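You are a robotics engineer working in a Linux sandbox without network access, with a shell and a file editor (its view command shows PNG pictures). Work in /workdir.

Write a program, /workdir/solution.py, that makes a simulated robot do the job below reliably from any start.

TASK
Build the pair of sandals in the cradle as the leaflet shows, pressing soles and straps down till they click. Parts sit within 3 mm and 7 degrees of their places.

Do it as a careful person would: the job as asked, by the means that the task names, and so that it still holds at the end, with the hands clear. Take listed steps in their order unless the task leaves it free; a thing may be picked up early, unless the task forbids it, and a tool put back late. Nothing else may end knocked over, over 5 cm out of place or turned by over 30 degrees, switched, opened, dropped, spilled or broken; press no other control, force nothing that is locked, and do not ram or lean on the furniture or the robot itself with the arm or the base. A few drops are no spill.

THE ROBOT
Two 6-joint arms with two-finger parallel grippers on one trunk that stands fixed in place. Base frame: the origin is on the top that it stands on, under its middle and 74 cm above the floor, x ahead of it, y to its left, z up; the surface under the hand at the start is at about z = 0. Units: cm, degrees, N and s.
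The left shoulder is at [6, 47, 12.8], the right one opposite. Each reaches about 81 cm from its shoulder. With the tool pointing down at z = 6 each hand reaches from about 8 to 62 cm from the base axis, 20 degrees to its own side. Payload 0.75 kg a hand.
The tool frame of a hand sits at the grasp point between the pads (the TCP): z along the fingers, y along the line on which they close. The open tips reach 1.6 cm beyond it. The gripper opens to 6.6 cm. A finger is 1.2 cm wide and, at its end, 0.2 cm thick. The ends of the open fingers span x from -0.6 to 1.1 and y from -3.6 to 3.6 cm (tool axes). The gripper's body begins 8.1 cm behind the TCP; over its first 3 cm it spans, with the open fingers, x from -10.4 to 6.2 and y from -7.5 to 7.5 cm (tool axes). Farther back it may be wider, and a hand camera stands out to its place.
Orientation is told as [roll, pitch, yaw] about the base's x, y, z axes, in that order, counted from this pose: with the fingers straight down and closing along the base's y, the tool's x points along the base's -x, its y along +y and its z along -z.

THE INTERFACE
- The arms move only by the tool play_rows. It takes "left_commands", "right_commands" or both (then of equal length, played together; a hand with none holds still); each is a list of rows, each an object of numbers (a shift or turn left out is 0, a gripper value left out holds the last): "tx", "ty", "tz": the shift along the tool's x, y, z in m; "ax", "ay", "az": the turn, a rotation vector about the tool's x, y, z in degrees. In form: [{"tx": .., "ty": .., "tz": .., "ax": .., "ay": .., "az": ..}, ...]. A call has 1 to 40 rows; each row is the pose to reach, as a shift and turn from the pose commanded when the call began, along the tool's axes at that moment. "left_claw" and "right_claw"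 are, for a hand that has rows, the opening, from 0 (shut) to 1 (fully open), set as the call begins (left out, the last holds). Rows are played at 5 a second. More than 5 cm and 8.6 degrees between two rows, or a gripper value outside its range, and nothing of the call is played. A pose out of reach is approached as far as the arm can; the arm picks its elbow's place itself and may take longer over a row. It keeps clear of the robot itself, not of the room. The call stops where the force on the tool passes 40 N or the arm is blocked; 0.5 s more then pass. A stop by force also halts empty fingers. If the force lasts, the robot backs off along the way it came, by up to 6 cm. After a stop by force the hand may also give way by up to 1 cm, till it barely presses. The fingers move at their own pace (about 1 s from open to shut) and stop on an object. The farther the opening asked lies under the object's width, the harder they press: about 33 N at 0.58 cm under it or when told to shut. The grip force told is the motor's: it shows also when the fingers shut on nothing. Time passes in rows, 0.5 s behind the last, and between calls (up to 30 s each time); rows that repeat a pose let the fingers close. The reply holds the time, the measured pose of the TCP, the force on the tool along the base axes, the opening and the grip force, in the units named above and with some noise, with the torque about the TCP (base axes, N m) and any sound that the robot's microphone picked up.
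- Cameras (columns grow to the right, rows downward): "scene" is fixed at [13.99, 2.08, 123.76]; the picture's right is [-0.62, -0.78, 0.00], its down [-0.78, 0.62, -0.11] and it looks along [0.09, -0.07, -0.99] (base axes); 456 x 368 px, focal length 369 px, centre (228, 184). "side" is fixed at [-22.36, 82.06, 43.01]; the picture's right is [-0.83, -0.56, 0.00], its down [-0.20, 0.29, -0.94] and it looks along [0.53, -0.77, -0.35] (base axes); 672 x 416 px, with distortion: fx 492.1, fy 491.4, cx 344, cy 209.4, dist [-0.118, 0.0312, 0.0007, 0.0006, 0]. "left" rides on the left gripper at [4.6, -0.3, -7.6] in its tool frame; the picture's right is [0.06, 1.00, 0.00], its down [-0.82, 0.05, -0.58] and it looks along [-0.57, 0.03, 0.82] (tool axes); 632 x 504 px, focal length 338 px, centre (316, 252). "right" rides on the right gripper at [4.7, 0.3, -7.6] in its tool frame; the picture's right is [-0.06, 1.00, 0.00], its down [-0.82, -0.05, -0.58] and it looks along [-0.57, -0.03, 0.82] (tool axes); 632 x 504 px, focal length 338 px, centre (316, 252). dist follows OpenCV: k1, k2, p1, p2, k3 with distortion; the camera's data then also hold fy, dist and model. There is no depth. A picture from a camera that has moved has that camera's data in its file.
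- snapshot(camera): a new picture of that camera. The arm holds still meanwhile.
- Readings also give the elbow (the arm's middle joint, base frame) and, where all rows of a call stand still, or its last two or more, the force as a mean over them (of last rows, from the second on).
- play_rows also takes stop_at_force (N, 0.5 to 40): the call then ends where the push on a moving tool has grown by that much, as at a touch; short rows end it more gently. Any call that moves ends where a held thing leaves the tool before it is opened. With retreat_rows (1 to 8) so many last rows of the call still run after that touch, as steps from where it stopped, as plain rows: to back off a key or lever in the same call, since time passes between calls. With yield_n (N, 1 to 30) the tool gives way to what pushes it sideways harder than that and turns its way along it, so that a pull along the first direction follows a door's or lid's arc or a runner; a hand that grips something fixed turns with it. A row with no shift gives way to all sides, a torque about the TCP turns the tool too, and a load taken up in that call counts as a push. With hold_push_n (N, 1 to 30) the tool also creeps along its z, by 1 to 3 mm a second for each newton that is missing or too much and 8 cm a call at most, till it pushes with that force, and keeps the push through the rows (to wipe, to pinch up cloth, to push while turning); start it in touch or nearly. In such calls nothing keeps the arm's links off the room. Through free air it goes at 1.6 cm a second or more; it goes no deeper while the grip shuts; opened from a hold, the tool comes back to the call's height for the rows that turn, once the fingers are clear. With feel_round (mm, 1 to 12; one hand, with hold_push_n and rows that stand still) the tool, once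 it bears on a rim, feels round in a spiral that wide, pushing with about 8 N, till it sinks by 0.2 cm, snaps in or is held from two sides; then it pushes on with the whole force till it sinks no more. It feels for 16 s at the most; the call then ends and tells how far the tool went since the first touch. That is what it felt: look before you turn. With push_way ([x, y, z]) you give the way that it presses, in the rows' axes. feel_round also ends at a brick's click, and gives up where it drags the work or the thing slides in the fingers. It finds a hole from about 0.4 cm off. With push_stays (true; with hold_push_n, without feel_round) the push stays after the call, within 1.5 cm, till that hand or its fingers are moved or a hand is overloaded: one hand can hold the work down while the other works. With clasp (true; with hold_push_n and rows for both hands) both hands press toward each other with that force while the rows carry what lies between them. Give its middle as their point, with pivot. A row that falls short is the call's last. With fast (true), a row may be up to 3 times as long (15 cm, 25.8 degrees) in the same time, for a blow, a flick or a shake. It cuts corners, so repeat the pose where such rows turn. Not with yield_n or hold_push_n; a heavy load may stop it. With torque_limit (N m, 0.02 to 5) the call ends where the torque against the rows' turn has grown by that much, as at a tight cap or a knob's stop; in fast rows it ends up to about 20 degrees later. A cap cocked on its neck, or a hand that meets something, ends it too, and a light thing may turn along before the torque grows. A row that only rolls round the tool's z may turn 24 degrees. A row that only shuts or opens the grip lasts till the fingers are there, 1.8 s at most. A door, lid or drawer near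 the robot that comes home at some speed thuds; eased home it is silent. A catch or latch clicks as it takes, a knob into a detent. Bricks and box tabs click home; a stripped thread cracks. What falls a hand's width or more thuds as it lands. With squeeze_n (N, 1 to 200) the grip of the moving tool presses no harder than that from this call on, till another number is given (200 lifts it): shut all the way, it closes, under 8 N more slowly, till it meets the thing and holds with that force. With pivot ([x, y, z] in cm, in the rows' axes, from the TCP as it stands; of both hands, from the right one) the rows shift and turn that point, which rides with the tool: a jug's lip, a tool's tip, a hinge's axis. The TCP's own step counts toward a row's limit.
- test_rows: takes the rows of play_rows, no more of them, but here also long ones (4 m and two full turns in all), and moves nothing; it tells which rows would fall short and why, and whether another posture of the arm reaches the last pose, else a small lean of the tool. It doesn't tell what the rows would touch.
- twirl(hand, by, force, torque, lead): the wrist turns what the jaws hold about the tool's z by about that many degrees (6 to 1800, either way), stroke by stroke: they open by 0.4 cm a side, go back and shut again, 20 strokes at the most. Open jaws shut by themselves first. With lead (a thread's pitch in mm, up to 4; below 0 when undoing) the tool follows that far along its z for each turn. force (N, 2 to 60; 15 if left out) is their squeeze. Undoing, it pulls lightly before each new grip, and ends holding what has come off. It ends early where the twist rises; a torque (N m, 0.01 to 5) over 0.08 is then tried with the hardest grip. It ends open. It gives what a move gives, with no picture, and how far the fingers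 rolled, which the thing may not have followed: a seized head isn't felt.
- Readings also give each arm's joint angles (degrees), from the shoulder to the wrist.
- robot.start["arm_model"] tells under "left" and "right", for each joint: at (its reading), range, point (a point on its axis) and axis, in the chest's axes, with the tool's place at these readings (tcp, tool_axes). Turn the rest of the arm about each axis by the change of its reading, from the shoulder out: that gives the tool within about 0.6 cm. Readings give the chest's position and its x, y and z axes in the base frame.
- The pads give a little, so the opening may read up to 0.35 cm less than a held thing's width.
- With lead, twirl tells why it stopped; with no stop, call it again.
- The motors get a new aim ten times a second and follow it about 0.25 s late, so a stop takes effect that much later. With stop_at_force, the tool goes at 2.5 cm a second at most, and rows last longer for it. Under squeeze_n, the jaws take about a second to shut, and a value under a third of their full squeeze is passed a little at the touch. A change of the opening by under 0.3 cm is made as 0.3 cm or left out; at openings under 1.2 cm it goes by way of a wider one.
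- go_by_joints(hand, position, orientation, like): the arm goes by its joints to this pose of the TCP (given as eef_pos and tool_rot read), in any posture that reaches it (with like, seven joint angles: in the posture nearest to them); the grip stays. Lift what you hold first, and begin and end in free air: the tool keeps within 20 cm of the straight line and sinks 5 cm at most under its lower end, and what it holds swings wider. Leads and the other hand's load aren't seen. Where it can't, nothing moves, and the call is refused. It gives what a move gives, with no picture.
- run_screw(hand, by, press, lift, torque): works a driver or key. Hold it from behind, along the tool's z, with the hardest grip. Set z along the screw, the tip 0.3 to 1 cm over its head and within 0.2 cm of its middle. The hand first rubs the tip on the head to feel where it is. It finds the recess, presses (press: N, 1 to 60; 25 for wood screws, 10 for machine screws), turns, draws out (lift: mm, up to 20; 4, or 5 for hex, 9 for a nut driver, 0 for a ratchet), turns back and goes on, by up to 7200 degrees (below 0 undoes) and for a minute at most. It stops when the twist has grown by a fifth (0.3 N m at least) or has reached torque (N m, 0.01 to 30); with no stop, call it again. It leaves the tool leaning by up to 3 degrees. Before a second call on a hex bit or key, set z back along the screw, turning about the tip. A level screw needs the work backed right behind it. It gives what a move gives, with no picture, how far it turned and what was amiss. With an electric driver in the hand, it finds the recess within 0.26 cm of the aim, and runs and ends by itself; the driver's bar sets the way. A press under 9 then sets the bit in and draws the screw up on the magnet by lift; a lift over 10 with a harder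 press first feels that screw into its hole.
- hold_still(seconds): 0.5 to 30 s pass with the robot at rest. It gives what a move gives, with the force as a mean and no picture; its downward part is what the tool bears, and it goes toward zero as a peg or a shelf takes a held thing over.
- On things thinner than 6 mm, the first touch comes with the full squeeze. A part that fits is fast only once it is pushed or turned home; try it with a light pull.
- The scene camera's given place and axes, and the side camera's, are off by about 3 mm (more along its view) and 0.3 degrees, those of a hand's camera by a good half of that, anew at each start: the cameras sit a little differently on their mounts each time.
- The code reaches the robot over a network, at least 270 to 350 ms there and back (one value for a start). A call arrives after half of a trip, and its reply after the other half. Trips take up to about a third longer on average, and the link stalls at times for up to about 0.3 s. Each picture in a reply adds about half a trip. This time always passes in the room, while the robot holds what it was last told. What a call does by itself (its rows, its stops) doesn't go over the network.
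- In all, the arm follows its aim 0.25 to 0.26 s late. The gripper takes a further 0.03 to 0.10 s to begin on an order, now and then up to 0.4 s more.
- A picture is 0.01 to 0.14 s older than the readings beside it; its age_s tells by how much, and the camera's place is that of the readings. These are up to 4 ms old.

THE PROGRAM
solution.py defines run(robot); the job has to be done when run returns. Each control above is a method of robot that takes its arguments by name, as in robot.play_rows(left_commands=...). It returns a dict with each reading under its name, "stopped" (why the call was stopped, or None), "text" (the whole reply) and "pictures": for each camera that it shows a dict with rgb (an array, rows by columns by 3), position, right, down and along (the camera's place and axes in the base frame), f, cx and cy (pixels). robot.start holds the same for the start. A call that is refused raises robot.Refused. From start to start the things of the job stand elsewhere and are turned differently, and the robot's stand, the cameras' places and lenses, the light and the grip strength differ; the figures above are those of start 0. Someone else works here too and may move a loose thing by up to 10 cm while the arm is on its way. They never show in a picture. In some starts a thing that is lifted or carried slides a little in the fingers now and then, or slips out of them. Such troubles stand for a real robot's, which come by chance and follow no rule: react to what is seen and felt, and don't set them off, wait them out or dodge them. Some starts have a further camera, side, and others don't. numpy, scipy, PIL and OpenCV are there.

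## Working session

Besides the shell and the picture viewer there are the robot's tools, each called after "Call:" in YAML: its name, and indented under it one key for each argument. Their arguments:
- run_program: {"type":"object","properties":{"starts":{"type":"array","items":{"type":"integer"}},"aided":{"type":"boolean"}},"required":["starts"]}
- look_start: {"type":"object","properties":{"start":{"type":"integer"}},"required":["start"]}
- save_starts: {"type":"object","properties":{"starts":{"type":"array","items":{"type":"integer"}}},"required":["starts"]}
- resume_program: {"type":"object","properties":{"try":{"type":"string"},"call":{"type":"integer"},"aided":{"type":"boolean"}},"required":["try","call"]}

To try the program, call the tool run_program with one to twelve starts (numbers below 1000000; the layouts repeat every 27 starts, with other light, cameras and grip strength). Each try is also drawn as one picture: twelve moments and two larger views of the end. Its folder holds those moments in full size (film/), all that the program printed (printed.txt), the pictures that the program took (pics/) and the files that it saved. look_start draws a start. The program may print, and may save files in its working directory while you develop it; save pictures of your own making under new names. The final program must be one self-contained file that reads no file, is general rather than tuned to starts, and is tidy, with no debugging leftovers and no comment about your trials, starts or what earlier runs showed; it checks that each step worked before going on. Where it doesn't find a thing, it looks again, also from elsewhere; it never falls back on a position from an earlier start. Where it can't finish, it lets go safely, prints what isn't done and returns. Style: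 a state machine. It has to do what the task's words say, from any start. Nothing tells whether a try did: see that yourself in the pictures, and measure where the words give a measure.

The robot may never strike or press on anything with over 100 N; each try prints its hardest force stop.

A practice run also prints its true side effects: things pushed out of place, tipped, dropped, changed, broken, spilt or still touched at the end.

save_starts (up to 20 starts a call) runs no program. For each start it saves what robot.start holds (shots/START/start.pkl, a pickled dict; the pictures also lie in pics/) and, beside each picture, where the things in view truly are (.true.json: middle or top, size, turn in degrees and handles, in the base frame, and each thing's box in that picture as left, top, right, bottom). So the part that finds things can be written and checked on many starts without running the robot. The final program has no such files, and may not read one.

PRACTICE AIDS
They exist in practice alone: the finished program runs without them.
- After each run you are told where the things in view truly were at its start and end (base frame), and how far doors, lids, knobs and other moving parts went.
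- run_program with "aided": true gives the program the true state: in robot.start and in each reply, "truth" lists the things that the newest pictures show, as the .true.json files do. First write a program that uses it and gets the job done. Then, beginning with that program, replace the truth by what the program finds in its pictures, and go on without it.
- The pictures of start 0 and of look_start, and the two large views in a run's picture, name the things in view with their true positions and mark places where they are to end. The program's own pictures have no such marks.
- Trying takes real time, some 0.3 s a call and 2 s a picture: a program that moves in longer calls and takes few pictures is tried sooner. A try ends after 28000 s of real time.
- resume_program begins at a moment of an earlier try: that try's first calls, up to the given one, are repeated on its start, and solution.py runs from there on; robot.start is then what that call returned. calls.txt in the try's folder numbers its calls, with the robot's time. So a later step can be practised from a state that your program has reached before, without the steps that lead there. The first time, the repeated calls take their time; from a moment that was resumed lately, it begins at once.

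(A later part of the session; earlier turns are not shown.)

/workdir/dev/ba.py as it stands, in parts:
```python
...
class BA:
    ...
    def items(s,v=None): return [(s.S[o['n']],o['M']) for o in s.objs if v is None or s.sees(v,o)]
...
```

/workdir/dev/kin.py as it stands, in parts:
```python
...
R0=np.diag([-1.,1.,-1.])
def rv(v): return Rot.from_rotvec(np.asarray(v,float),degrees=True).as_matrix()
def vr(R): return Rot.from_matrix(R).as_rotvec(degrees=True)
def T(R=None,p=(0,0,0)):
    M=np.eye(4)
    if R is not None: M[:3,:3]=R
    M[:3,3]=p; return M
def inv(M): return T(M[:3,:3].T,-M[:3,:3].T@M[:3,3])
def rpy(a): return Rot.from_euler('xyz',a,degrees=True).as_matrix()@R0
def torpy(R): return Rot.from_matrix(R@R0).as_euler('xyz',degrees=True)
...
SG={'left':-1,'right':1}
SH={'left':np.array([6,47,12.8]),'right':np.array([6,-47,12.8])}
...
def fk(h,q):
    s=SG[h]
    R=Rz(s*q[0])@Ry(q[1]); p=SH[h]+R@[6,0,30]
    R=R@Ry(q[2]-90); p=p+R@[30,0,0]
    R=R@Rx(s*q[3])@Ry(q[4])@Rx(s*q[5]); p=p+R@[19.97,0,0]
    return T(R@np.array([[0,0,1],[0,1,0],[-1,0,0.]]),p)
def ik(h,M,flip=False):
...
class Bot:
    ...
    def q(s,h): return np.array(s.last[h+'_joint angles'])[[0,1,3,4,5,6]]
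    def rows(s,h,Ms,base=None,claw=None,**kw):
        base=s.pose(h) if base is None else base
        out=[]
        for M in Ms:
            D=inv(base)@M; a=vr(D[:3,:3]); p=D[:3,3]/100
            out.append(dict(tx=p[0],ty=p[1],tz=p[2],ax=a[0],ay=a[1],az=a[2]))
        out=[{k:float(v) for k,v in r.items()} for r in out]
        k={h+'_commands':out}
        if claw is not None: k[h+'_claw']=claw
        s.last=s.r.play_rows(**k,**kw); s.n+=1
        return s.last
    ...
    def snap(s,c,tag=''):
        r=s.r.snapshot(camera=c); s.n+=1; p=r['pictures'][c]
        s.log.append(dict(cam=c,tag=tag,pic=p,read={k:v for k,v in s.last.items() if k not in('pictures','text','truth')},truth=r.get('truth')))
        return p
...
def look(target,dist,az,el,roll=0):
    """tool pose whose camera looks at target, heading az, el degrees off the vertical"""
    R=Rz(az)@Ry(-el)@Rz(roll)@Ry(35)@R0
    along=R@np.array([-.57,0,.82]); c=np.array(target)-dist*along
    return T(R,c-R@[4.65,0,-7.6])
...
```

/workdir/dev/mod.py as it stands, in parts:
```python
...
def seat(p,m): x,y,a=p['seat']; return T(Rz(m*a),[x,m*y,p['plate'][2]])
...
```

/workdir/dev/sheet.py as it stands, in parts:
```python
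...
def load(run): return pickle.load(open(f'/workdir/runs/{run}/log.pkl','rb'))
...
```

```bash
cd /workdir; cat dev/ba.py; cat dev/sheet.py dev/crop.py dev/rect.py; cat tab.py
```

```text
import sys; sys.path.insert(0,'/workdir/dev')
from rect import *; from mod import *; import json
import scipy.sparse as sp, scipy.sparse.linalg as spl
np.set_printoptions(precision=3,suppress=True,linewidth=200)
def toolpose(e,h): r=e['read']; return T(rpy(r[h+'_tool_rot']),r[h+'_eef_pos'])
def views(run,mounts,ids=None):
    out=[]
    for i,e in enumerate(load(run)):
        h=e['cam']
        if (ids is not None and i not in ids) or h not in mounts: continue
        v=View(e['pic']); v.h=h; v.id=(run[:3],i); v.read=e['read']; v.tag=e['tag']; v.tool=v.C0@inv(mounts[h][0]); v.C=v.tool@mounts[h][1]; v.C0=v.C.copy(); v.mount=mounts[h][1]
        v.blocked=finger_mask(v,mounts[h][1],e['read'][h+'_opening']); out.append(v)
    return out
def mounts0():
    L=load('005_start0'); M={}
    for h,i in (('left',0),('right',7)):
        X=inv(toolpose(L[i],h))@campose(L[i]['pic']); M[h]=(X,fit_mount(View(L[i]['pic']),X,6.6)[0])
    return M
def jac(v,X,n):
    z=X[:,2]; return np.c_[n*v.f/z[:,None],-(n*X[:,:2]).sum(1)*v.f/z**2]
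def coarse(v,items,R=22):
    Ci=inv(v.C); oth=[(s,Ci@M) for s,M in items]; E=[v.edges(s,N,oth) for s,N in oth]
    u=np.concatenate([e[1] for e in E]); n=np.concatenate([e[2] for e in E])
    if len(u)<10: return
    st=max(1,len(u)//500); u=u[::st]; n=n[::st]
    g=cv2.GaussianBlur(v.img,(0,0),1.5); gx=cv2.Sobel(g,-1,1,0)/8; gy=cv2.Sobel(g,-1,0,1)/8; gx[v.blocked]=0; gy[v.blocked]=0
    d=np.stack(np.meshgrid(np.arange(-R,R+1,2),np.arange(-R,R+1,2)),-1).reshape(-1,2); best=(-1,)
    for a in (-4,-2,0,2,4):
        Q=Rz(a)[:2,:2]; p=((u-v.c)@Q.T+v.c)[None]+d[:,None]; x=p[...,0].round().astype(int).clip(0,631); y=p[...,1].round().astype(int).clip(0,503)
        s=np.minimum(np.linalg.norm(gx[y,x]*n[:,:1]+gy[y,x]*n[:,1:],axis=-1),12).mean(1); j=s.argmax()
        if s[j]>best[0]: best=(s[j],a,d[j])
    _,a,d=best; v.C=v.C@T(rv([np.degrees(d[1]/v.f),-np.degrees(d[0]/v.f),-a]))
class BA:
    def __init__(s,P,objs,V): s.P=P; s.objs=objs; s.V=V; s.build(); s.P0={k:np.array(v,float) for k,v in P.items()}
    def build(s): s.S={n:MAKE[n](s.P).done() for n in set(o['n'] for o in s.objs)}
    def items(s,v=None): return [(s.S[o['n']],o['M']) for o in s.objs if v is None or s.sees(v,o)]
    def sees(s,v,o):
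        if 'only' in o and v.id not in o['only']: return False
        return np.linalg.norm(v.C[:3,3]-o['M'][:3,3])<(45 if o['n'][:4] in('rack','crad') else 38)
    def step(s,L,free=(),objfree=True,sig=.6,damp=.15):
        keys=[(k,i) for k in free for i in range(np.size(s.P[k]))]; dP={}
        for n,sh in s.S.items():
            dP[n]={}; used=set()
            class Spy(dict):
                def __getitem__(q,k): used.add(k); return dict.__getitem__(q,k)
            MAKE[n](Spy(s.P))
            for j,(k,i) in enumerate(keys):
                if k not in used: continue
                Q=dict(s.P); a=np.array(Q[k],float); a.flat[i]+=1e-4; Q[k]=a; d=(MAKE[n](Q).done(like=sh).P-sh.P)/1e-4
                if np.abs(d).max()>1e-6: dP[n][j]=d
        nv=len(s.V); no=len(s.objs); N=6*nv+6*no+len(keys); H=np.zeros((N,N)); g=np.zeros(N); allr=[]; s.stat={}
        for a,v in enumerate(s.V):
            Ci=inv(v.C); oth=[(sh,Ci@M) for sh,M in s.items(v)]; v.n=0; vr_=[]
            for b,o in enumerate(s.objs):
                if not s.sees(v,o): continue
                sh=s.S[o['n']]; M=Ci@o['M']; k,u,n,sil,gr=v.edges(sh,M,oth)
                if not len(k): continue
                pos,st=v.peaks(u,n,L); ok=np.isfinite(pos[:,0]); k,u,n,sil,pos,st=k[ok],u[ok],n[ok],sil[ok],pos[ok],st[ok]
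                if not len(k): continue
                j=np.nanargmin(np.abs(pos)/np.sqrt(st/st[:,:1]),1); r=pos[np.arange(len(k)),j]
                w=1/(1+(r/(L*.35))**2)**2*np.where(sil|(sh.kind[k]==5),1,.3)/sig**2
                X=put(M,sh.P[k]); G=jac(v,X,n); Jc=-np.c_[G,np.cross(X,G)*np.pi/180]
                Gw=G@Ci[:3,:3]; Xo=sh.P[k]@o['M'][:3,:3].T; Jo=np.c_[Gw,np.cross(Xo,Gw)*np.pi/180]; Go=G@M[:3,:3]
                cols=list(dP[o['n']]); J=np.c_[Jc,Jo,np.array([(Go*dP[o['n']][c][k]).sum(1) for c in cols]).reshape(len(cols),len(k)).T]
                ix=np.r_[6*a:6*a+6,6*nv+6*b:6*nv+6*b+6,6*(nv+no)+np.array(cols,int)]
                H[np.ix_(ix,ix)]+=J.T@(J*w[:,None]); g[ix]+=J.T@(w*r); allr.append(r); vr_.append(r); v.n+=len(r); s.stat.setdefault(o['n'],[]).append(r)
            v.err=np.median(np.abs(np.concatenate(vr_))) if vr_ else 9
            D=inv(v.C)@v.C0; e=np.r_[D[:3,3],vr(D[:3,:3])]; w=1/np.array(s.prior)**2; H[range(6*a,6*a+6),range(6*a,6*a+6)]+=w; g[6*a:6*a+6]+=w*e
        for b,o in enumerate(s.objs):
            ix=np.arange(6)+6*nv+6*b; w=np.array([1,1,1e7,1e7,1e7,.01]) if objfree else np.full(6,1e7)
            if o.get('tilt') and objfree: w[2:5]=[1,.01,.01]
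            H[ix,ix]+=w
            if 'true' in o: H[ix[:2],ix[:2]]+=400; g[ix[:2]]+=400*(np.array(o['true'])-o['M'][:2,3])
        ix=np.arange(len(keys))+6*(nv+no); H[ix,ix]+=[1/(damp*(.05 if k=='ends' else 1))**2 for k,i in keys]
        if 'outline' in free:   # gauge and scale
            o=outline(s.P); A=[]
            for f,t in ((lambda o:o[:,0].min()+o[:,0].max(),0),(lambda o:o[:,1].min()+o[:,1].max(),0)):
                row=np.zeros(N)
                for j,(k,i) in enumerate(keys):
                    if k=='outline': Q=dict(s.P); a=np.array(Q[k]); a.flat[i]+=1e-4; Q[k]=a; row[6*(nv+no)+j]=(f(outline(Q))-f(o))/1e-4
                H+=np.outer(row,row)*1e7; g+=row*(t-f(o))*1e7
        x=np.linalg.solve(H,g)
        for a,v in enumerate(s.V): v.C=v.C@T(rv(x[6*a+3:6*a+6]),x[6*a:6*a+3])
        for b,o in enumerate(s.objs): e=x[6*nv+6*b:][:6]; o['M']=T(rv(e[3:])@o['M'][:3,:3],o['M'][:3,3]+e[:3])
        for k in free: s.P[k]=np.array(s.P[k],float)
        for (k,i),e in zip(keys,x[6*(nv+no):]): s.P[k].flat[i]+=e
        if keys: s.build()
        return np.median(np.abs(np.concatenate(allr)))
    prior=[1,1,1,4,4,4.]
    def show(s,ids,cols=3,scale=1,crop=None):
        ims=[]
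        for v in s.V:
            if v.id in ids or (v.id[0]=='004' and v.id[1] in ids):
                im=cv2.rotate(draw(v,s.items(v),scale),cv2.ROTATE_180)
                if crop: im=im[int((252-crop[1])*scale):int((252+crop[1])*scale),int((316-crop[0])*scale):int((316+crop[0])*scale)].copy()
                cv2.putText(im,str(v.id[1]),(5,20),0,.6,(0,255,255),2); ims.append(im)
        while len(ims)%cols: ims.append(ims[0]*0)
        cv2.imwrite('/workdir/pics/a.png',np.vstack([np.hstack(ims[k:k+cols]) for k in range(0,len(ims),cols)]))
    def save(s,f): pickle.dump((s.P,s.objs,{v.id:v.C for v in s.V}),open(f,'wb'))

from scipy.optimize import least_squares
def tq(h,q):
    s=SG[h]; out=[]
    def pe(q):
        R=Rz(s*q[0])@Ry(q[1]); e=R@[6,0,30]; F=fk(h,q); w=F[:3,3]-19.97*F[:3,2]-SH[h]
        return 1.3*e[2]*.7+1.2*(e[2]*.4+w[2]*.6)+1.2*(w[2]+8*F[2,2]-1.0*F[2,0])
    for j in range(6):
        d=np.zeros(6); d[j]=1e-3; out.append((pe(q+d)-pe(q))/np.radians(1e-3)/10)
    return np.array(out)
def model(h,q,x,t=None): return fk(h,q+x[:6]+x[6:12]*(tq(h,q) if t is None else t))@T(rv(x[15:18]),x[12:15])
def kinfit(V,skip=(),show=True):
  X={}
  for h in('left','right'):
    W=[v for v in V if v.h==h]; Q=[ik(h,v.tool) for v in W]; TQ=[tq(h,q) for q in Q]
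    if not W: continue
    def res(x):
        o=[]
        for v,q,t in zip(W,Q,TQ):
            D=inv(model(h,q,x,t))@v.C@inv(v.mount); o.append(np.r_[D[:3,3]*3,vr(D[:3,:3])]*(v.id[1] not in skip))
        return np.r_[np.ravel(o),x*np.r_[[.03]*6,[1]*6,[.1]*3,[.3]*3]]
    r=least_squares(res,np.zeros(18),loss='cauchy',f_scale=.4); E=r.fun[:-18].reshape(-1,6); X[h]=r.x
    if show: print(h,r.x.reshape(3,6),np.median(np.abs(E),0)/[3,3,3,1,1,1])
    for v,q,e in zip(W,Q,E): v.C0=model(h,q,r.x)@v.mount; v.kerr=e/[3,3,3,1,1,1]; v.q=q
  return X
import pickle,sys,cv2,numpy as np
def load(run): return pickle.load(open(f'/workdir/runs/{run}/log.pkl','rb'))
def sheet(L,ids,cols=3,scale=1.0,out='/workdir/pics/a.png'):
    ims=[]
    for i in ids:
        im=cv2.rotate(np.ascontiguousarray(L[i]['pic']['rgb'][...,::-1]),cv2.ROTATE_180)
        im=cv2.resize(im,(int(632*scale),int(504*scale)),interpolation=cv2.INTER_CUBIC if scale>1 else cv2.INTER_AREA)
        cv2.putText(im,f"{i} {L[i]['tag']}",(5,20),0,0.6,(0,255,255),2); ims.append(im)
    while len(ims)%cols: ims.append(ims[0]*0)
    cv2.imwrite(out,np.vstack([np.hstack(ims[k:k+cols]) for k in range(0,len(ims),cols)]))
if __name__=='__main__':
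    sheet(load(sys.argv[1]),eval(sys.argv[2]),int(sys.argv[3]),float(sys.argv[4]))
import sys; sys.path.insert(0,'/workdir/dev')
from sheet import *
def crops(L,items,cols,w=220,h=200,s=2.2):
    ims=[]
    for it in items:
        i,cx,cy=it if isinstance(it,tuple) else (it,316,252)
        im=cv2.rotate(np.ascontiguousarray(L[i]['pic']['rgb'][...,::-1]),cv2.ROTATE_180)
        im=cv2.getRectSubPix(im,(w,h),(cx,cy)); im=cv2.resize(im,None,fx=s,fy=s,interpolation=cv2.INTER_CUBIC)
        cv2.putText(im,f"{i}",(5,20),0,0.6,(0,255,255),2); ims.append(im)
    while len(ims)%cols: ims.append(ims[0]*0)
    cv2.imwrite('/workdir/pics/a.png',np.vstack([np.hstack(ims[k:k+cols]) for k in range(0,len(ims),cols)]))
if __name__=='__main__': crops(load(sys.argv[1]),eval(sys.argv[2]),int(sys.argv[3]),*eval(sys.argv[4]))
import sys; sys.path.insert(0,'/workdir/dev')
from sheet import *; from kin import *
def campose(p):
    R=np.c_[p['right'],p['down'],p['along']]; U,S,V=np.linalg.svd(R); return T(U@V,p['position'])
def rect(p,C,F,ur,vr_,res,grid=True):
    """F: plane frame; image x = u, image y = -v"""
    u=np.arange(ur[0],ur[1],1/res); v=np.arange(vr_[1],vr_[0],-1/res); U,V=np.meshgrid(u,v)
    X=np.stack([U,V,0*U,0*U+1],-1)@(inv(C)@F).T
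    mx=X[...,0]/X[...,2]*p['f']+p['cx']-.5; my=X[...,1]/X[...,2]*p['f']+p['cy']-.5
    im=cv2.remap(np.ascontiguousarray(p['rgb'][...,::-1]),mx.astype('f4'),my.astype('f4'),cv2.INTER_CUBIC)
    if grid:
        for a in range(int(np.ceil(ur[0])),int(ur[1])+1):
            for b in range(int(np.ceil(vr_[0])),int(vr_[1])+1):
                cv2.circle(im,(int(round((a-ur[0])*res)),int(round((vr_[1]-b)*res))),2 if a%5==0 and b%5==0 else 1,(0,255,0) if a and b else (0,0,255),-1)
    return im
import json,glob,pickle,sys
def things(s):
    T={}
    for f in glob.glob(f'shots/{s}/pics/*.true.json'):
        for t in json.load(open(f))['things']:
            T[(t['name'],tuple(t['centre']))]=t
    return [T[k] for k in sorted(T)]
if __name__=='__main__':
  from collections import defaultdict
  D=defaultdict(list)
  for s in range(27):
    for t in things(s): D[t['name']].append((s,t))
  for n in D:
    print('==',n,len(D[n]), set(tuple(t['size']) for s,t in D[n]), set(k for s,t in D[n] for k in t))
    print('; '.join(f"{s}:{t['centre'][0]:.0f},{t['centre'][1]:.0f},{t['centre'][2]} y{t['yaw']:.0f}"+(f" t{t['tilt']}" if t['tilt'] not in (0,) or 'strap' in n else '') for s,t in D[n]))
```

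View /workdir/start0/pics/000_scene.png

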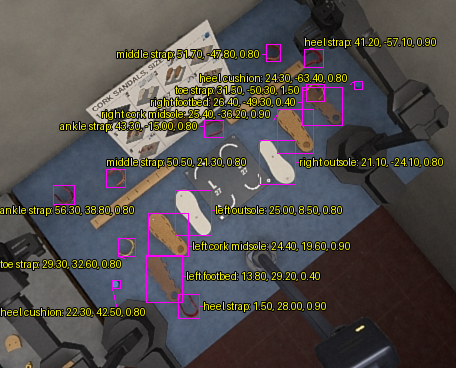

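```bash
cd /workdir; python3 -c "
import sys; sys.path.insert(0,'dev')
import pickle, numpy as np
from kin import *
np.set_printoptions(precision=3,suppress=True,linewidth=200)
P,objs,c=pickle.load(open('dev/ba4.pkl','rb'))
for k,v in P.items(): print(k,np.round(np.array(v),3).tolist())
for o in objs: print(o['n'],o['M'][:3,3],Rot.from_matrix(o['M'][:3,:3]).as_euler('xyz',degrees=True),o.get('true'))
X,m=pickle.load(open('dev/cal0.pkl','rb')); print(X); print(m)
"; python3 -c "
import json
d=json.load(open('/workdir/shots/0/pics/000_scene.true.json'))
for t in d['things']: print(t)
print([k for k in d])
"; ls runs
```

```text
outline [[-8.576, -0.048], [-8.019, -1.504], [-6.85, -2.236], [-5.42, -2.43], [-3.925, -2.36], [-2.022, -2.294], [-0.712, -2.347], [0.845, -2.672], [2.741, -3.212], [4.037, -3.364], [5.351, -3.331], [6.95, -2.8], [8.177, -1.674], [8.576, -0.132], [8.049, 1.37], [6.958, 2.434], [5.706, 3.072], [4.133, 3.363], [2.423, 3.329], [1.031, 3.116], [-0.622, 2.831], [-2.043, 2.698], [-3.832, 2.628], [-5.084, 2.604], [-6.732, 2.382], [-8.097, 1.511]]
h [0.835, 1.357, 0.655]
opegs [-1.987, 0.052, 6.881, 0.052]
opeg [0.359, 0.415, 0.714, 0.176]
slots [-3.946, 0.144, 2.02, 1.508, -0.678, 0.218, 2.052, 1.707, 2.243, 0.181, 2.542, 1.706, 5.167, -0.115, 2.601, 1.706]
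slotw [0.37]
pocket [-6.266, 0.054, 1.209]
mpegxy [6.88, 0.053]
mpeg [0.299, 0.159, 0.428, 0.159]
inset [0.051]
notch [-3.95, 0.137, 1.77, 1.627, -0.685, 0.213, 1.808, 1.82, 2.241, 0.181, 2.299, 1.824, 5.16, -0.111, 2.36, 1.824]
hole [-6.272, 0.045, 1.232]
cush [1.167, 1.555, 1.056, 0.133, 1.033, 0.168]
toe [1.578, 3.872]
toec [2.534, 2.317, 2.17, 3.093, 1.277, 3.702]
middle [1.832, 4.643]
middlec [2.484, 2.8, 2.103, 3.767, 1.229, 4.466]
ankle [1.906, 5.625]
anklec [2.162, 3.283, 1.905, 4.526, 1.153, 5.387]
heel [2.024, 0.265, 1.337, 0.291, 0.111, 0.969, 5.147, 3.902, 5.09, 0.255, -4.341, 0.0]
heelc [-1.807, 1.93, -3.009, 1.636, -4.0, 0.905]
plate [10.406, 10.957, 1.116, 9.518, 9.989, 0.465, 0.2]
wall [0.109, 0.466, 0.498]
ends [-0.1, 0.108, 0.399, 0.582]
seat [-0.016, 5.549, -0.001]
rack [1.675, 16.467, 1.336, 1.641, 0.374]
rslots [-14.36, -10.244, -6.65, -1.545, 2.081, 6.112, 9.679, 14.89]
post [-4.687, -3.834, 4.101, 0.581, 4.082, 0.516]
band [0.282, 1.532, 0.264, 0.12, 1.228, 0.28]
outsole+ [25.006  8.509  0.001] [-0.001 -0.001 -2.582] (25, 8.5)
outsole- [ 21.153 -24.083   0.002] [  0.     -0.    174.656] (21.1, -24.1)
midsole+ [24.41  19.569  0.003] [0.    0.001 5.039] (24.4, 19.6)
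midsole- [ 25.406 -36.155  -0.001] [-0.    -0.    -5.283] (25.4, -36.2)
footbed+ [13.88  29.228 -0.004] [ 0.     0.001 -4.31 ] (13.8, 29.2)
cushion [22.399 42.493 -0.   ] [-0.    -0.    -0.857] (22.3, 42.5)
cradle [27.233 -7.989  0.004] [ 0.001  0.002 -0.068] None
rack+ [42.205 20.485  0.007] [ 0.002 -0.001 -0.04 ] None
toe [31.158 33.512  0.796] [-133.918   90.      72.689] None
middle [50.32  23.674  0.794] [168.077  90.     81.601] None
ankle [59.145 39.186  0.799] [-142.504   90.      46.027] None
heel [ 4.801 28.057  0.378] [ -0.161 -45.072  -0.004] None
{'left': array([ 0.556, -0.156,  0.132, -1.285, -0.719, -2.442,  0.   , -0.003, -0.072,  0.191, -0.005, -0.   ,  0.083, -0.041, -0.088, -0.03 ,  0.062,  0.024]), 'right': array([-0.116, -1.26 ,  1.223,  3.062, -2.883,  3.188,  0.   , -0.03 , -0.061, -0.063,  0.007, -0.   ,  0.157,  0.102, -0.254, -0.332, -0.132,  0.03 ])}
{'left': (array([[ 0.061, -0.817, -0.574,  4.664],
       [ 0.998,  0.05 ,  0.035, -0.298],
       [-0.   , -0.575,  0.818, -7.476],
       [ 0.   ,  0.   ,  0.   ,  1.   ]]), array([[ 0.062, -0.817, -0.573,  4.763],
       [ 0.998,  0.049,  0.038, -0.205],
       [-0.003, -0.575,  0.818, -7.81 ],
       [ 0.   ,  0.   ,  0.   ,  1.   ]])), 'right': (array([[-0.059, -0.817, -0.573,  4.616],
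       [ 0.998, -0.048, -0.034,  0.331],
       [ 0.   , -0.574,  0.819, -7.599],
       [ 0.   ,  0.   ,  0.   ,  1.   ]]), array([[-0.064, -0.817, -0.573,  4.403],
       [ 0.998, -0.052, -0.037,  0.311],
       [ 0.001, -0.574,  0.819, -7.329],
       [ 0.   ,  0.   ,  0.   ,  1.   ]]))}
{'name': 'left outsole', 'centre': [25.0, 8.5, 0.8], 'size': [17.2, 6.8, 1.6], 'yaw': -3.0, 'tilt': 0, 'foot_top_z': [0.0, 1.6], 'box': [175, 190, 211, 235]}
{'name': 'heel cushion', 'centre': [22.3, 42.5, 0.8], 'size': [2.3, 2.3, 1.6], 'yaw': -6.0, 'tilt': 0, 'foot_top_z': [0.0, 1.6], 'box': [112, 280, 120, 288]}
{'name': 'right outsole', 'centre': [21.1, -24.1, 0.8], 'size': [17.2, 6.8, 1.6], 'yaw': 175.0, 'tilt': 0, 'foot_top_z': [0.0, 1.6], 'box': [259, 140, 295, 184]}
{'name': 'heel cushion', 'centre': [24.3, -63.4, 0.8], 'size': [2.3, 2.3, 1.6], 'yaw': -152.0, 'tilt': 0, 'foot_top_z': [0.0, 1.6], 'box': [354, 81, 362, 89]}
{'name': 'left cork midsole', 'centre': [24.4, 19.6, 0.9], 'size': [17.2, 6.8, 1.8], 'yaw': 5.0, 'tilt': 0, 'foot_top_z': [0.0, 1.8], 'box': [148, 213, 188, 256]}
{'name': 'left footbed', 'centre': [13.8, 29.2, 0.4], 'size': [17.1, 6.7, 0.7], 'yaw': -4.0, 'tilt': 0, 'foot_top_z': [0.0, 0.7], 'box': [146, 255, 182, 302]}
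{'name': 'heel strap', 'centre': [1.5, 28.0, 0.9], 'size': [5.2, 4.4, 5.2], 'yaw': 0.0, 'tilt': 45, 'foot_top_z': [-2.8, 4.5], 'box': [178, 294, 199, 318]}
{'name': 'ankle strap', 'centre': [56.3, 38.8, 0.8], 'size': [1.6, 4.7, 5.8], 'yaw': 138.0, 'tilt': 90, 'foot_top_z': [0.0, 1.6], 'box': [53, 185, 74, 204]}
{'name': 'middle strap', 'centre': [50.5, 21.3, 0.8], 'size': [1.6, 5.4, 4.8], 'yaw': 147.0, 'tilt': 90, 'foot_top_z': [0.0, 1.6], 'box': [106, 169, 125, 187]}
{'name': 'toe strap', 'centre': [29.3, 32.6, 0.8], 'size': [1.6, 5.5, 4.0], 'yaw': 53.0, 'tilt': 90, 'foot_top_z': [0.0, 1.6], 'box': [118, 238, 135, 256]}
{'name': 'right cork midsole', 'centre': [25.4, -36.2, 0.9], 'size': [17.2, 6.8, 1.8], 'yaw': -5.0, 'tilt': 0, 'foot_top_z': [0.0, 1.8], 'box': [277, 109, 313, 153]}
{'name': 'right footbed', 'centre': [26.4, -49.3, 0.4], 'size': [17.1, 6.7, 0.7], 'yaw': 5.0, 'tilt': 0, 'foot_top_z': [0.0, 0.7], 'box': [302, 87, 342, 125]}
{'name': 'heel strap', 'centre': [41.2, -57.1, 0.9], 'size': [5.2, 4.4, 5.2], 'yaw': 57.0, 'tilt': 45, 'foot_top_z': [-2.8, 4.5], 'box': [304, 49, 323, 67]}
{'name': 'ankle strap', 'centre': [43.3, -15.0, 0.8], 'size': [1.6, 4.7, 5.8], 'yaw': -165.0, 'tilt': 90, 'foot_top_z': [0.0, 1.6], 'box': [204, 120, 223, 137]}
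{'name': 'middle strap', 'centre': [51.7, -47.8, 0.8], 'size': [1.6, 5.4, 4.8], 'yaw': 104.0, 'tilt': 90, 'foot_top_z': [0.0, 1.6], 'box': [266, 44, 280, 61]}
{'name': 'toe strap', 'centre': [31.5, -50.3, 1.5], 'size': [1.6, 5.5, 4.0], 'yaw': 58.0, 'tilt': 90, 'foot_top_z': [0.7, 2.3], 'box': [306, 84, 324, 101]}
['time_s', 'things']
003_start0
004_start0
005_start0
006_start0
006_start1
006_start2
```

```bash
cd /workdir; cat solution.py; cat runs/006_start0/calls.txt | head -8; python3 - <<'E'
import pickle
for s in (0,1,2,5,9,17):
    d=pickle.load(open(f'/workdir/shots/{s}/start.pkl','rb'))
    print(s,d['chest position'],d['chest axes'],d['left_eef_pos'],d['left_tool_rot'],d['right_eef_pos'],d['right_tool_rot'],d['left_joint angles'])
print(d['arm_model']['left'])
print(d['text'][:1500])
print({k:v for k,v in d['pictures']['left'].items() if k!='rgb'})
E
```

```text
import sys,pickle; sys.path.insert(0,'/workdir/dev')
from kin import *
def run(robot):
    b=Bot(robot); rng=np.random.default_rng(1); log=[]
    for h,s in (('left',1),('right',-1)):
        p=[30,s*40,24]; b.last=robot.go_by_joints(hand=h,position=p,orientation=[0,0,0]); cmd=T(R0,p)
        def go(q,n=None,hold=0):
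            nonlocal cmd
            q0=ik(h,cmd); n=n or int(np.ceil(max(np.abs(q-q0).max()/3,1)))
            Ms=[fk(h,q0+(q-q0)*k/n) for k in range(1,n+1)]; Ms+=Ms[-1:]*hold
            b.rows(h,Ms,cmd); cmd=Ms[-1]; log.append((h,q,ik(h,b.pose(h)),b.last[h+'_contact_force'],b.last['t'],b.last['stopped'],tag))
        for p,a in [([30,s*40,20],[0,0,0]),([28,s*5,14],[0,0,0]),([30,s*3,12],[0,-40,0]),([58,s*40,14],[0,-10,0]),([20,s*25,14],[0,0,0])]:
            q=ik(h,T(rpy(a),p)); tag='far'; go(q)
            for k in range(4):
                sg=rng.choice([-1,1],6) if k%2==0 else -sg
                tag='pre'; go(q-sg*3); tag='in'; go(q,3); tag='wait'; go(q,5)
            tag='dither'; A=np.array([.6,1.6,1.6,.8,.9,.7]); Ms=[fk(h,q+A*f) for f in (1,1,-.8,-.8,.6,.6,-.45,-.45,.3,.3,0)]
            b.rows(h,Ms,cmd); cmd=Ms[-1]; log.append((h,q,ik(h,b.pose(h)),b.last[h+'_contact_force'],b.last['t'],b.last['stopped'],tag))
        tag='far'; go(ik(h,T(R0,[30,s*45,24])))
    pickle.dump(log,open('log.pkl','wb'))
1 1.4 s go_by_joints
2 2.8 s play_rows
3 3.9 s play_rows
4 5.3 s play_rows
5 7.1 s play_rows
6 8.3 s play_rows
7 9.7 s play_rows
8 11.5 s play_rows
0 [-0.01, -0.01, 12.8] [[1.0, -0.0002, 0.0], [0.0002, 1.0, 0.0], [0.0, 0.0, 1.0]] [39.63, 46.94, 28.1] [0.1, 1.1, 0.1] [38.37, -46.41, 28.75] [-0.1, 1.1, 0.0] [0.2, -2.9, 0.0, 83.3, -0.1, 100.7, 0.3]
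1 [-0.01, 0.0, 12.79] [[1.0, -0.0002, 0.0], [0.0002, 1.0, 0.0], [0.0, 0.0, 1.0]] [35.06, 3.36, 20.88] [1.2, 0.7, -0.5] [32.14, -26.75, 26.52] [-0.7, 0.9, 0.2] [56.3, 42.2, 0.0, 28.6, 0.0, 110.6, 55.8]
2 [-0.01, 0.01, 12.79] [[1.0, -0.0002, 0.0], [0.0002, 1.0, 0.0], [0.0, 0.0, 1.0]] [28.74, -0.12, 20.92] [1.2, 0.6, -0.6] [36.03, -35.47, 25.02] [-0.4, 1.0, 0.1] [64.2, 41.5, 0.0, 29.9, 0.1, 109.9, 63.7]
5 [-0.0, -0.01, 12.8] [[1.0, -0.0002, 0.0], [0.0002, 1.0, 0.0], [0.0, 0.0, 1.0]] [33.1, 12.31, 21.03] [1.0, 0.8, -0.4] [30.13, -18.33, 25.54] [-0.9, 0.9, 0.2] [52.0, 17.1, 0.0, 70.5, 0.1, 93.8, 51.6]
9 [-0.0, 0.0, 12.81] [[1.0, 0.0, 0.0], [0.0, 1.0, 0.0], [0.0, 0.0, 1.0]] [32.36, 14.23, 23.79] [1.0, 0.8, -0.2] [26.09, -12.09, 21.16] [-1.0, 0.6, 0.4] [51.2, 13.3, 0.0, 70.7, 0.1, 97.3, 50.9]
17 [0.01, -0.02, 12.82] [[1.0, -0.0002, 0.0], [0.0002, 1.0, 0.0], [0.0, 0.0, 1.0]] [28.42, 5.05, 26.63] [1.1, 0.7, -0.4] [38.42, -22.51, 21.1] [-0.7, 0.9, 0.4] [61.9, 29.4, 0.0, 39.9, 0.1, 111.9, 61.5]
{'at': [61.87, 29.42, 0.0, 39.92, 0.11, 111.95, 61.5], 'range': [[-175.0, 175.0], [-104.0, 70.0], [0.0, 0.0], [2.0, 178.0], [-175.0, 175.0], [-105.0, 126.0], [-175.0, 175.0]], 'point': [[6.0, 47.0, -4.8], [6.0, 47.0, 0.0], [6.0, 47.0, 0.0], [15.39, 29.43, 23.21], [24.22, 12.93, 30.27], [28.63, 4.68, 33.8], [28.5, 4.88, 23.32]], 'axis': [[0.0, 0.0, -1.0], [0.8818, 0.4715, 0.0], [0.0, 0.0, 0.0], [0.8818, 0.4715, 0.0], [-0.4412, 0.8251, -0.3529], [0.8822, 0.4709, -0.0019], [0.0122, -0.0189, 0.9997]], 'slides': [False, False, False, False, False, False, False], 'tcp': [28.39, 5.06, 13.83], 'tool_axes': [[-0.9999, 0.0062, 0.0115], [0.0064, 0.9998, 0.0189], [-0.0114, 0.0189, -0.9998]]}
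t: 0.0
left_eef_pos: [28.42, 5.05, 26.63]
left_tool_rot: [1.1, 0.7, -0.4]
left_contact_force: [0.4, -1.6, 0.4]
left_wrist_torque: [0.05, 0.03, -0.02]
left_opening: 6.6
left_finger_force: 0.2
left_joint angles: [61.9, 29.4, 0.0, 39.9, 0.1, 111.9, 61.5]
left_elbow: [15.41, 29.39, 36.01]
right_eef_pos: [38.42, -22.51, 21.1]
right_tool_rot: [-0.7, 0.9, 0.4]
right_contact_force: [-0.6, 0.1, -0.9]
right_wrist_torque: [0.01, -0.05, -0.02]
right_opening: 6.6
right_finger_force: 0.0
right_joint angles: [37.1, 9.9, 0.0, 80.5, 0.1, 90.7, 36.6]
right_elbow: [14.78, -40.3, 41.3]
chest position: [0.01, -0.02, 12.82]
chest axes: [[1.0, -0.0002, 0.0], [0.0002, 1.0, 0.0], [0.0, 0.0, 1.0]]
{'position': array([23.91,  4.71, 34.18]), 'right': array([-0.0539,  0.9983,  0.0205]), 'down': array([0.8239, 0.0329, 0.5659]), 'along': array([ 0.5642,  0.0474, -0.8242]), 'f': 338.2, 'cx': 316.0, 'cy': 252.0, 'age_s': 0.03}
```

```bash
cd /workdir; cat > dev/fr.py <<'E'
import sys,pickle; sys.path.insert(0,'/workdir/dev')
from kin import *
np.set_printoptions(precision=2,suppress=True,linewidth=200)
def load_(h,q):
    s=SG[h]
    def pe(q):
        R=Rz(s*q[0])@Ry(q[1]); e=R@[6,0,30]; F=fk(h,q); w=F[:3,3]-19.97*F[:3,2]-SH[h]
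        return 1.3*e[2]*.7+1.2*(e[2]*.4+w[2]*.6)+1.2*(w[2]+8*F[2,2]-1.0*F[2,0])
    return np.array([(pe(q+d)-pe(q))/np.radians(1e-3)/10 for d in np.eye(6)*1e-3])
for st in (0,1,2):
    L=pickle.load(open(f'runs/006_start{st}/log.pkl','rb'))
    for h in('left','right'):
        D=[]
        for a,b in zip(L,L[1:]):
            if b[0]==h and b[6]=='in': D.append((np.sign(b[1]-a[1]),b[1]-b[2],load_(h,b[1])))
        S,E,G=[np.array(x) for x in zip(*D)]; o=''
        for j in range(6):
            A=np.c_[np.ones(len(S)),G[:,j],S[:,j],S[:,j]*np.abs(G[:,j])]
            x=np.linalg.solve(A.T@A+np.diag([1e-3,.3,1e-3,.3]),A.T@E[:,j]); o+=f' | {x[0]:.2f} {x[1]:.3f} {x[2]:.2f} {x[3]:.3f} r{np.std(A@x-E[:,j]):.2f}'
        print(st,h[0],o)
print(G[::4])
E
python3 dev/fr.py
```

```text
0 l  | -0.10 0.000 0.32 0.000 r0.11 | -0.05 0.094 0.27 0.038 r0.15 | 0.99 0.281 -0.02 0.092 r0.24 | 0.04 0.193 0.21 -0.026 r0.12 | -0.02 -0.240 0.15 -0.104 r0.18 | -0.16 0.000 0.36 -0.000 r0.24
0 r  | 0.03 0.000 0.24 0.000 r0.13 | -0.17 0.076 0.07 0.059 r0.14 | 1.73 0.400 -1.15 0.283 r0.22 | -0.01 0.379 0.19 -0.071 r0.09 | -0.00 -0.056 0.09 0.331 r0.23 | 0.06 -0.000 0.31 0.000 r0.16
1 l  | 0.02 0.000 0.23 0.000 r0.13 | -0.09 0.085 0.13 0.048 r0.10 | 0.88 0.262 -1.27 0.304 r0.14 | -0.02 0.248 0.21 0.011 r0.12 | 0.02 -0.157 0.16 -0.221 r0.15 | 0.06 -0.000 0.30 -0.000 r0.16
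1 r  | -0.02 0.000 0.29 0.000 r0.12 | -0.15 0.088 0.18 0.051 r0.12 | 0.64 0.196 0.91 -0.057 r0.18 | 0.00 0.208 0.17 -0.023 r0.10 | -0.05 0.136 0.07 0.231 r0.15 | -0.05 0.000 0.40 -0.000 r0.18
2 l  | -0.03 0.000 0.29 0.000 r0.12 | -0.16 0.083 0.24 0.045 r0.12 | 0.14 0.130 -0.21 0.127 r0.16 | 0.01 0.357 0.21 0.004 r0.09 | -0.03 -0.082 0.17 0.125 r0.13 | -0.09 -0.000 0.36 0.000 r0.17
2 r  | -0.05 0.000 0.28 0.000 r0.09 | -0.04 0.095 0.02 0.064 r0.09 | -0.96 -0.079 -0.31 0.145 r0.12 | 0.10 0.514 0.14 0.149 r0.13 | -0.08 0.191 0.13 0.217 r0.14 | -0.08 0.000 0.33 0.000 r0.13
[[  0.    -4.24  -5.85  -0.03  -0.12   0.  ]
 [  0.   -11.61  -5.77  -0.11  -0.06   0.  ]
 [  0.   -11.3   -5.56  -0.64   0.04  -0.  ]
 [  0.   -12.36  -6.01  -0.04  -0.28  -0.  ]
 [  0.    -4.73  -5.54  -0.1   -0.06   0.  ]]
```

```bash
cd /workdir; cat > dev/arm.py <<'E'
import pickle,os
from kin import *
np.set_printoptions(precision=2,suppress=True,linewidth=200)
def put(M,P): return np.asarray(P,float)@M[:3,:3].T+M[:3,3]
def weight(h,q):
    s=SG[h]
    def pe(q):
        R=Rz(s*q[0])@Ry(q[1]); e=R@[6,0,30]; F=fk(h,q); w=F[:3,3]-19.97*F[:3,2]-SH[h]
        return 1.3*e[2]*.7+1.2*(e[2]*.4+w[2]*.6)+1.2*(w[2]+8*F[2,2]-1.0*F[2,0])
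    p=pe(q); return np.array([(pe(q+d)-p)/np.radians(1e-3)/10 for d in np.eye(6)*1e-3])
SAG=np.array([0,.095,.115,.25,0,0]); B0=np.array([.27,.17,0,.19,.14,.33]); B1=np.array([0,.05,.085,0,0,0])
def between(A,B,t): return T(A[:3,:3]@rv(vr(A[:3,:3].T@B[:3,:3])*t),A[:3,3]+(B[:3,3]-A[:3,3])*t)
def gap(A,B): D=inv(A)@B; return np.linalg.norm(D[:3,3]),np.linalg.norm(vr(D[:3,:3]))
class Link:
    def __init__(s,robot): s.r=robot; s.last=robot.start; s.log=[]; s.n=0; s.trace=[]
    def call(s,name,**k):
        r=getattr(s.r,name)(**k); s.n+=1
        if name!='snapshot': s.last=r
        return r
    def snap(s,c,tag=''):
        r=s.call('snapshot',camera=c); p=r['pictures'][c]
        s.log.append(dict(cam=c,tag=tag,pic=p,read={k:v for k,v in s.last.items() if k not in('pictures','text','truth')},truth=r.get('truth')))
        return s.log[-1]
    def save(s): pickle.dump(s.log,open('log.pkl','wb')); pickle.dump(s.trace,open('trace.pkl','wb'))
class Arm:
    def __init__(s,link,h,x=np.zeros(18)):
        s.b=link; s.h=h; s.x=x; s.tip=T(rv(x[15:18]),x[12:15]); s.cmd=None; s.way=np.zeros(6)
    def get(s,k): return s.b.last[s.h+'_'+k]
    def read(s): return T(rpy(s.get('tool_rot')),s.get('eef_pos'))
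    def q(s): return ik(s.h,s.read())
    def model(s,q): return fk(s.h,q+s.x[:6]+s.x[6:12]*weight(s.h,q))@s.tip
    def pose(s): return s.model(s.q())
    def solve(s,M):
        q=ik(s.h,M@inv(s.tip))
        return None if q is None else q-s.x[:6]-s.x[6:12]*weight(s.h,q)
    def aim(s,q,way): G=weight(s.h,q); return q+SAG*G+way*(B0+B1*np.abs(G))*.9
    def sync(s,M=None):
        M=s.read() if M is None else fk(s.h,s.aim(s.solve(M),0))
        s.b.call('go_by_joints',hand=s.h,position=M[:3,3].tolist(),orientation=torpy(M[:3,:3]).tolist()); s.cmd=M
    def rows(s,Ms,claw=None,**kw):
        out=[]
        for M in Ms:
            D=inv(s.cmd)@M; out.append(dict(zip(('tx','ty','tz','ax','ay','az'),map(float,np.r_[D[:3,3]/100,vr(D[:3,:3])]))))
        k={s.h+'_commands':out}
        if claw is not None: k[s.h+'_claw']=claw
        r=s.b.call('play_rows',**k,**kw); s.cmd=Ms[-1]
        if r['stopped']: print('  stop',s.b.n,r['stopped']); s.cmd=fk(s.h,s.aim(s.q(),0))
        return r
    def follow(s,Q,claw=None,**kw):
        last=s.q(); Ms=[]
        for q in Q:
            s.way=np.where(np.abs(q-last)>.01,np.sign(q-last),s.way); last=q; Ms.append(fk(s.h,s.aim(q,s.way)))
        while Ms:
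            r=s.rows(Ms[:40],claw,**kw); Ms=Ms[40:]
            if r['stopped']: break
        s.b.trace.append((s.h,'f',Q[-1],s.way.copy(),ik(s.h,s.cmd),s.q()))
        return r
    def line(s,M,step=2.5,claw=None,**kw):
        A=s.pose(); d,a=gap(A,M); n=int(np.ceil(max(d/step,a/6,1)))
        return s.follow([s.solve(between(A,M,k/n)) for k in range(1,n+1)],claw,**kw)
    def swing(s,M,claw=None):
        q0=s.q(); q=s.solve(M); A=s.pose(); n=int(np.ceil(max(np.abs(q-q0).max()/3,gap(A,M)[0]/2.5,1))); Q=[]
        for k in range(1,n+1):
            P=s.model(q0+(q-q0)*k/n); P[2,3]=max(P[2,3],min(A[2,3],M[2,3])); Q.append(s.solve(P))
        return s.follow(Q,claw)
    def err(s,M): P=s.pose(); return np.r_[P[:3,3]-M[:3,3],vr(P[:3,:3]@M[:3,:3].T)]
    def settle(s,M,tol=.06,n=4):
        qt=s.solve(M); out=[]
        for i in range(n):
            E=s.err(M); out.append(np.linalg.norm(E[:3]))
            if out[-1]<tol and np.abs(E[3:]).max()<.5: break
            q=s.q(); e=qt-q; c=ik(s.h,s.cmd); move=np.abs(e)>[.05,.06,.06,.1,.1,.25]
            same=np.sign(e)==s.way; c=np.where(move,np.where(same,c+e,s.aim(qt,np.sign(e)*.8)),c); s.way=np.where(move,np.sign(e),s.way)
            s.rows([fk(s.h,c)]*2); s.b.trace.append((s.h,'s',qt,s.way.copy(),c,s.q()))
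        out.append(np.linalg.norm(s.err(M)[:3])); return np.array(out)
    def claw(s,v,n=5,**kw): return s.rows([s.cmd]*n,claw=v,**kw)
    def say(s,tag,M=None):
        t=s.b.last['text']; x=[l for l in t.split('\n') if not l.startswith(('t:','left_','right_','chest'))]
        print(s.b.n,tag,s.pose()[:3,3] if M is None else s.err(M),'F',s.get('contact_force'),'op',s.get('opening'),s.get('finger_force'),' '.join(x)[:260])
def up(M,z): return T(p=[0,0,z])@M
def things(e,*names):
    return '; '.join(f"{t['name']} {t['centre']} y{t['yaw']} t{t['tilt']}" for t in (e['truth']['things'] if isinstance(e['truth'],dict) else e['truth']) if any(n in t['name'] for n in names))
E
cat > solution.py <<'E'
import sys,pickle; sys.path.insert(0,'/workdir/dev')
from arm import *
from mod import seat
def run(robot):
    P,objs,_=pickle.load(open('/workdir/dev/ba4.pkl','rb')); O={o['n']:o['M'] for o in objs}; X,mounts=pickle.load(open('/workdir/dev/cal0.pkl','rb'))
    b=Link(robot); L=Arm(b,'left',X['left']); R=Arm(b,'right',X['right'])
    try:
        L.sync(T(R0,[32,40,24])); R.sync(T(R0,[32,-40,24]))
        S=O['cradle']@seat(P,1)
        V=look(put(S,[0,0,1.5]),17,75,62); print(R.solve(V)); R.swing(up(V,12)); R.line(V)
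        def part(M,goal,G,name,claw=1):
            L.swing(up(M@G,9),claw=claw); L.line(up(M@G,.6),1.5); print(L.settle(up(M@G,.6))); L.line(M@G,.3); L.say('at',M@G)
            L.claw(0,7); L.say('shut',M@G); H=inv(L.pose())@M
            L.line(up(M@G,8),1.5); L.say('lift'); print(things(b.snap('left','held'),name))
            D=goal@inv(H); L.swing(up(D,6)); L.line(up(D,1.2),1.5); print(L.settle(up(D,1.2))); L.say('over',up(D,1.2)); print(things(b.snap('right','over'),name))
            L.line(up(D,0),.3); L.say('down',D); b.snap('right','down')
            for z in(-.4,-.8): L.line(up(D,z),.3); L.say('down',D)
            print(things(b.snap('right','pushed'),name))
            L.claw(1); L.say('open',D); L.line(up(D,8),1.5); print(things(b.snap('right','free'),name))
        part(O['outsole+'],S,T(R0,[-2.4,.2,1.95]),'left outsole')
        part(O['midsole+'],up(S,.835),T(R0,[-2.4,.2,2.1]),'left cork')
    finally: b.save()
E
```

```text
(no output)
```

Call:
run_program:
  starts: [0]
  aided: true

```text
start 0: the program ran to its end; ended at 85 s after 52 calls; force stops 1, the hardest at 40 N; side effects: none; picture: runs/007_start0/film.png
truly, at the start (base frame, cm): left outsole middle [25.0, 8.5, 0.8], turned -3.0 degrees; heel cushion middle [22.3, 42.5, 0.8], turned -6.0 degrees; right outsole middle [21.1, -24.1, 0.8], turned 175.0 degrees; heel cushion middle [24.3, -63.4, 0.8], turned -152.0 degrees; left cork midsole middle [24.4, 19.6, 0.9], turned 5.0 degrees; left footbed middle [13.8, 29.2, 0.4], turned -4.0 degrees; heel strap middle [1.5, 28.0, 0.9], turned 0.0 degrees; ankle strap middle [56.3, 38.8, 0.8], turned 138.0 degrees; middle strap middle [50.5, 21.3, 0.8], turned 147.0 degrees; toe strap middle [29.3, 32.6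, 0.8], turned 53.0 degrees; right cork midsole middle [25.4, -36.2, 0.9], turned -5.0 degrees; right footbed middle [26.4, -49.3, 0.4], turned 5.0 degrees; heel strap middle [41.2, -57.1, 0.9], turned 57.0 degrees; ankle strap middle [43.3, -15.0, 0.8], turned -165.0 degrees; middle strap middle [51.7, -47.8, 0.8], turned 104.0 degrees; toe strap middle [31.5, -50.3, 1.5], turned 58.0 degrees
truly, at the end (base frame, cm): left outsole middle [30.5, 9.9, 0.8], turned 0.0 degrees; heel cushion middle [22.3, 42.5, 0.8], turned -6.0 degrees; right outsole middle [21.1, -24.1, 0.8], turned 175.0 degrees; heel cushion middle [24.3, -63.4, 0.8], turned -152.0 degrees; left cork midsole middle [27.2, -2.5, 2.4], turned -1.0 degrees; left footbed middle [13.8, 29.2, 0.4], turned -4.0 degrees; heel strap middle [1.5, 28.0, 0.9], turned 0.0 degrees; ankle strap middle [56.3, 38.8, 0.8], turned 138.0 degrees; middle strap middle [50.5, 21.3, 0.8], turned 147.0 degrees; toe strap middle [29.3, 32.6, 0.8], turned 53.0 degrees; right cork midsole middle [25.4, -36.2, 0.9], turned -5.0 degrees; right footbed middle [26.4, -49.3, 0.4], turned 5.0 degrees; heel strap middle [41.2, -57.1, 0.9], turned 57.0 degrees; ankle strap middle [43.3, -15.0, 0.8], turned -165.0 degrees; middle strap middle [51.7, -47.8, 0.8], turned 104.0 degrees; toe strap middle [31.5, -50.3, 1.5], turned 58.0 degrees
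ps so far: 1, the hardest at 40 N
left outsole [30.5, 9.9, 0.8] y0.0 t0
20 down [-0.06 -0.07  0.55 -0.48 -0.16 -0.37] F [-1.8, 4.1, 1.6] op 0.0 0.1 left joints allow a turn about the tool's z of: [240.0, -100.0] stops so far: 1, the hardest at 40 N
22 down [-0.18  0.13 -0.13 -0.4   0.05 -0.29] F [-0.5, -1.2, 2.7] op 0.0 0.0 left joints allow a turn about the tool's z of: [240.0, -100.0] stops so far: 1, the hardest at 40 N
23 down [-0.1   0.1  -0.42 -0.39 -0.15 -0.4 ] F [-3.0, 8.0, 1.3] op 0.0 0.2 left joints allow a turn about the tool's z of: [240.0, -100.0] stops so far: 1, the hardest at 40 N
left outsole [30.5, 9.9, 0.8] y0.0 t0
25 open [-0.04  0.07 -0.47 -0.28 -0.34 -0.3 ] F [-3.2, 8.9, -0.1] op 6.56 0.1 left joints allow a turn about the tool's z of: [240.0, -100.0] stops so far: 1, the hardest at 40 N
left outsole [30.5, 9.9, 0.8] y0.0 t0
[0.4  0.34 0.36 0.41 0.09]
34 at [-0.03  0.14  0.28 -0.26  0.06 -0.3 ] F [-0.4, -0.7, 3.6] op 6.56 0.0 left joints allow a turn about the tool's z of: [240.0, -110.0] stops so far: 1, the hardest at 40 N
35 shut [ 0.01  0.15  0.23 -0.35 -0.05 -0.21] F [-0.8, 1.5, 4.6] op 5.0 32.9 left joints allow a turn about the tool's z of: [240.0, -110.0] stops so far: 1, the hardest at 40 N
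36 lift [22.07 19.83 10.26] F [1.2, 0.3, -4.8] op 5.0 32.5 left joints allow a turn about the tool's z of: [240.0, -100.0] stops so far: 1, the hardest at 40 N
left cork midsole [24.4, 19.7, 8.9] y4.0 t0
[0.5  0.37 0.23 0.32 0.46]
43 over [-0.32  0.23  0.24  0.2   0.27  0.06] F [-4.2, 8.2, -0.6] op 4.96 33.2 left joints allow a turn about the tool's z of: [240.0, -100.0] stops so far: 1, the hardest at 40 N
left cork midsole [26.9, -2.1, 4.3] y-1.0 t0
45 down [-0.29  0.21  0.34  0.02  0.08 -0.68] F [0.3, 1.3, 2.0] op 4.96 32.7 left joints allow a turn about the tool's z of: [240.0, -100.0] stops so far: 1, the hardest at 40 N
47 down [-0.07  0.12  0.09 -0.17 -0.43 -0.6 ] F [-1.9, 5.8, 0.4] op 4.96 33.0 left joints allow a turn about the tool's z of: [240.0, -100.0] stops so far: 1, the hardest at 40 N
48 down [-0.07 -0.13 -0.08 -0.97 -0.35 -0.5 ] F [-1.3, 0.9, 2.4] op 4.96 32.9 left joints allow a turn about the tool's z of: [240.0, -100.0] stops so far: 1, the hardest at 40 N
left cork midsole [27.2, -2.6, 2.7] y-1.0 t1
50 open [-0.09 -0.11 -0.26 -0.87 -0.25 -0.5 ] F [-0.3, 1.1, 1.3] op 6.6 0.2 left joints allow a turn about the tool's z of: [240.0, -100.0] stops so far: 1, the hardest at 40 N
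left cork midsole [27.2, -2.5, 2.4] y-1.0 t3
```

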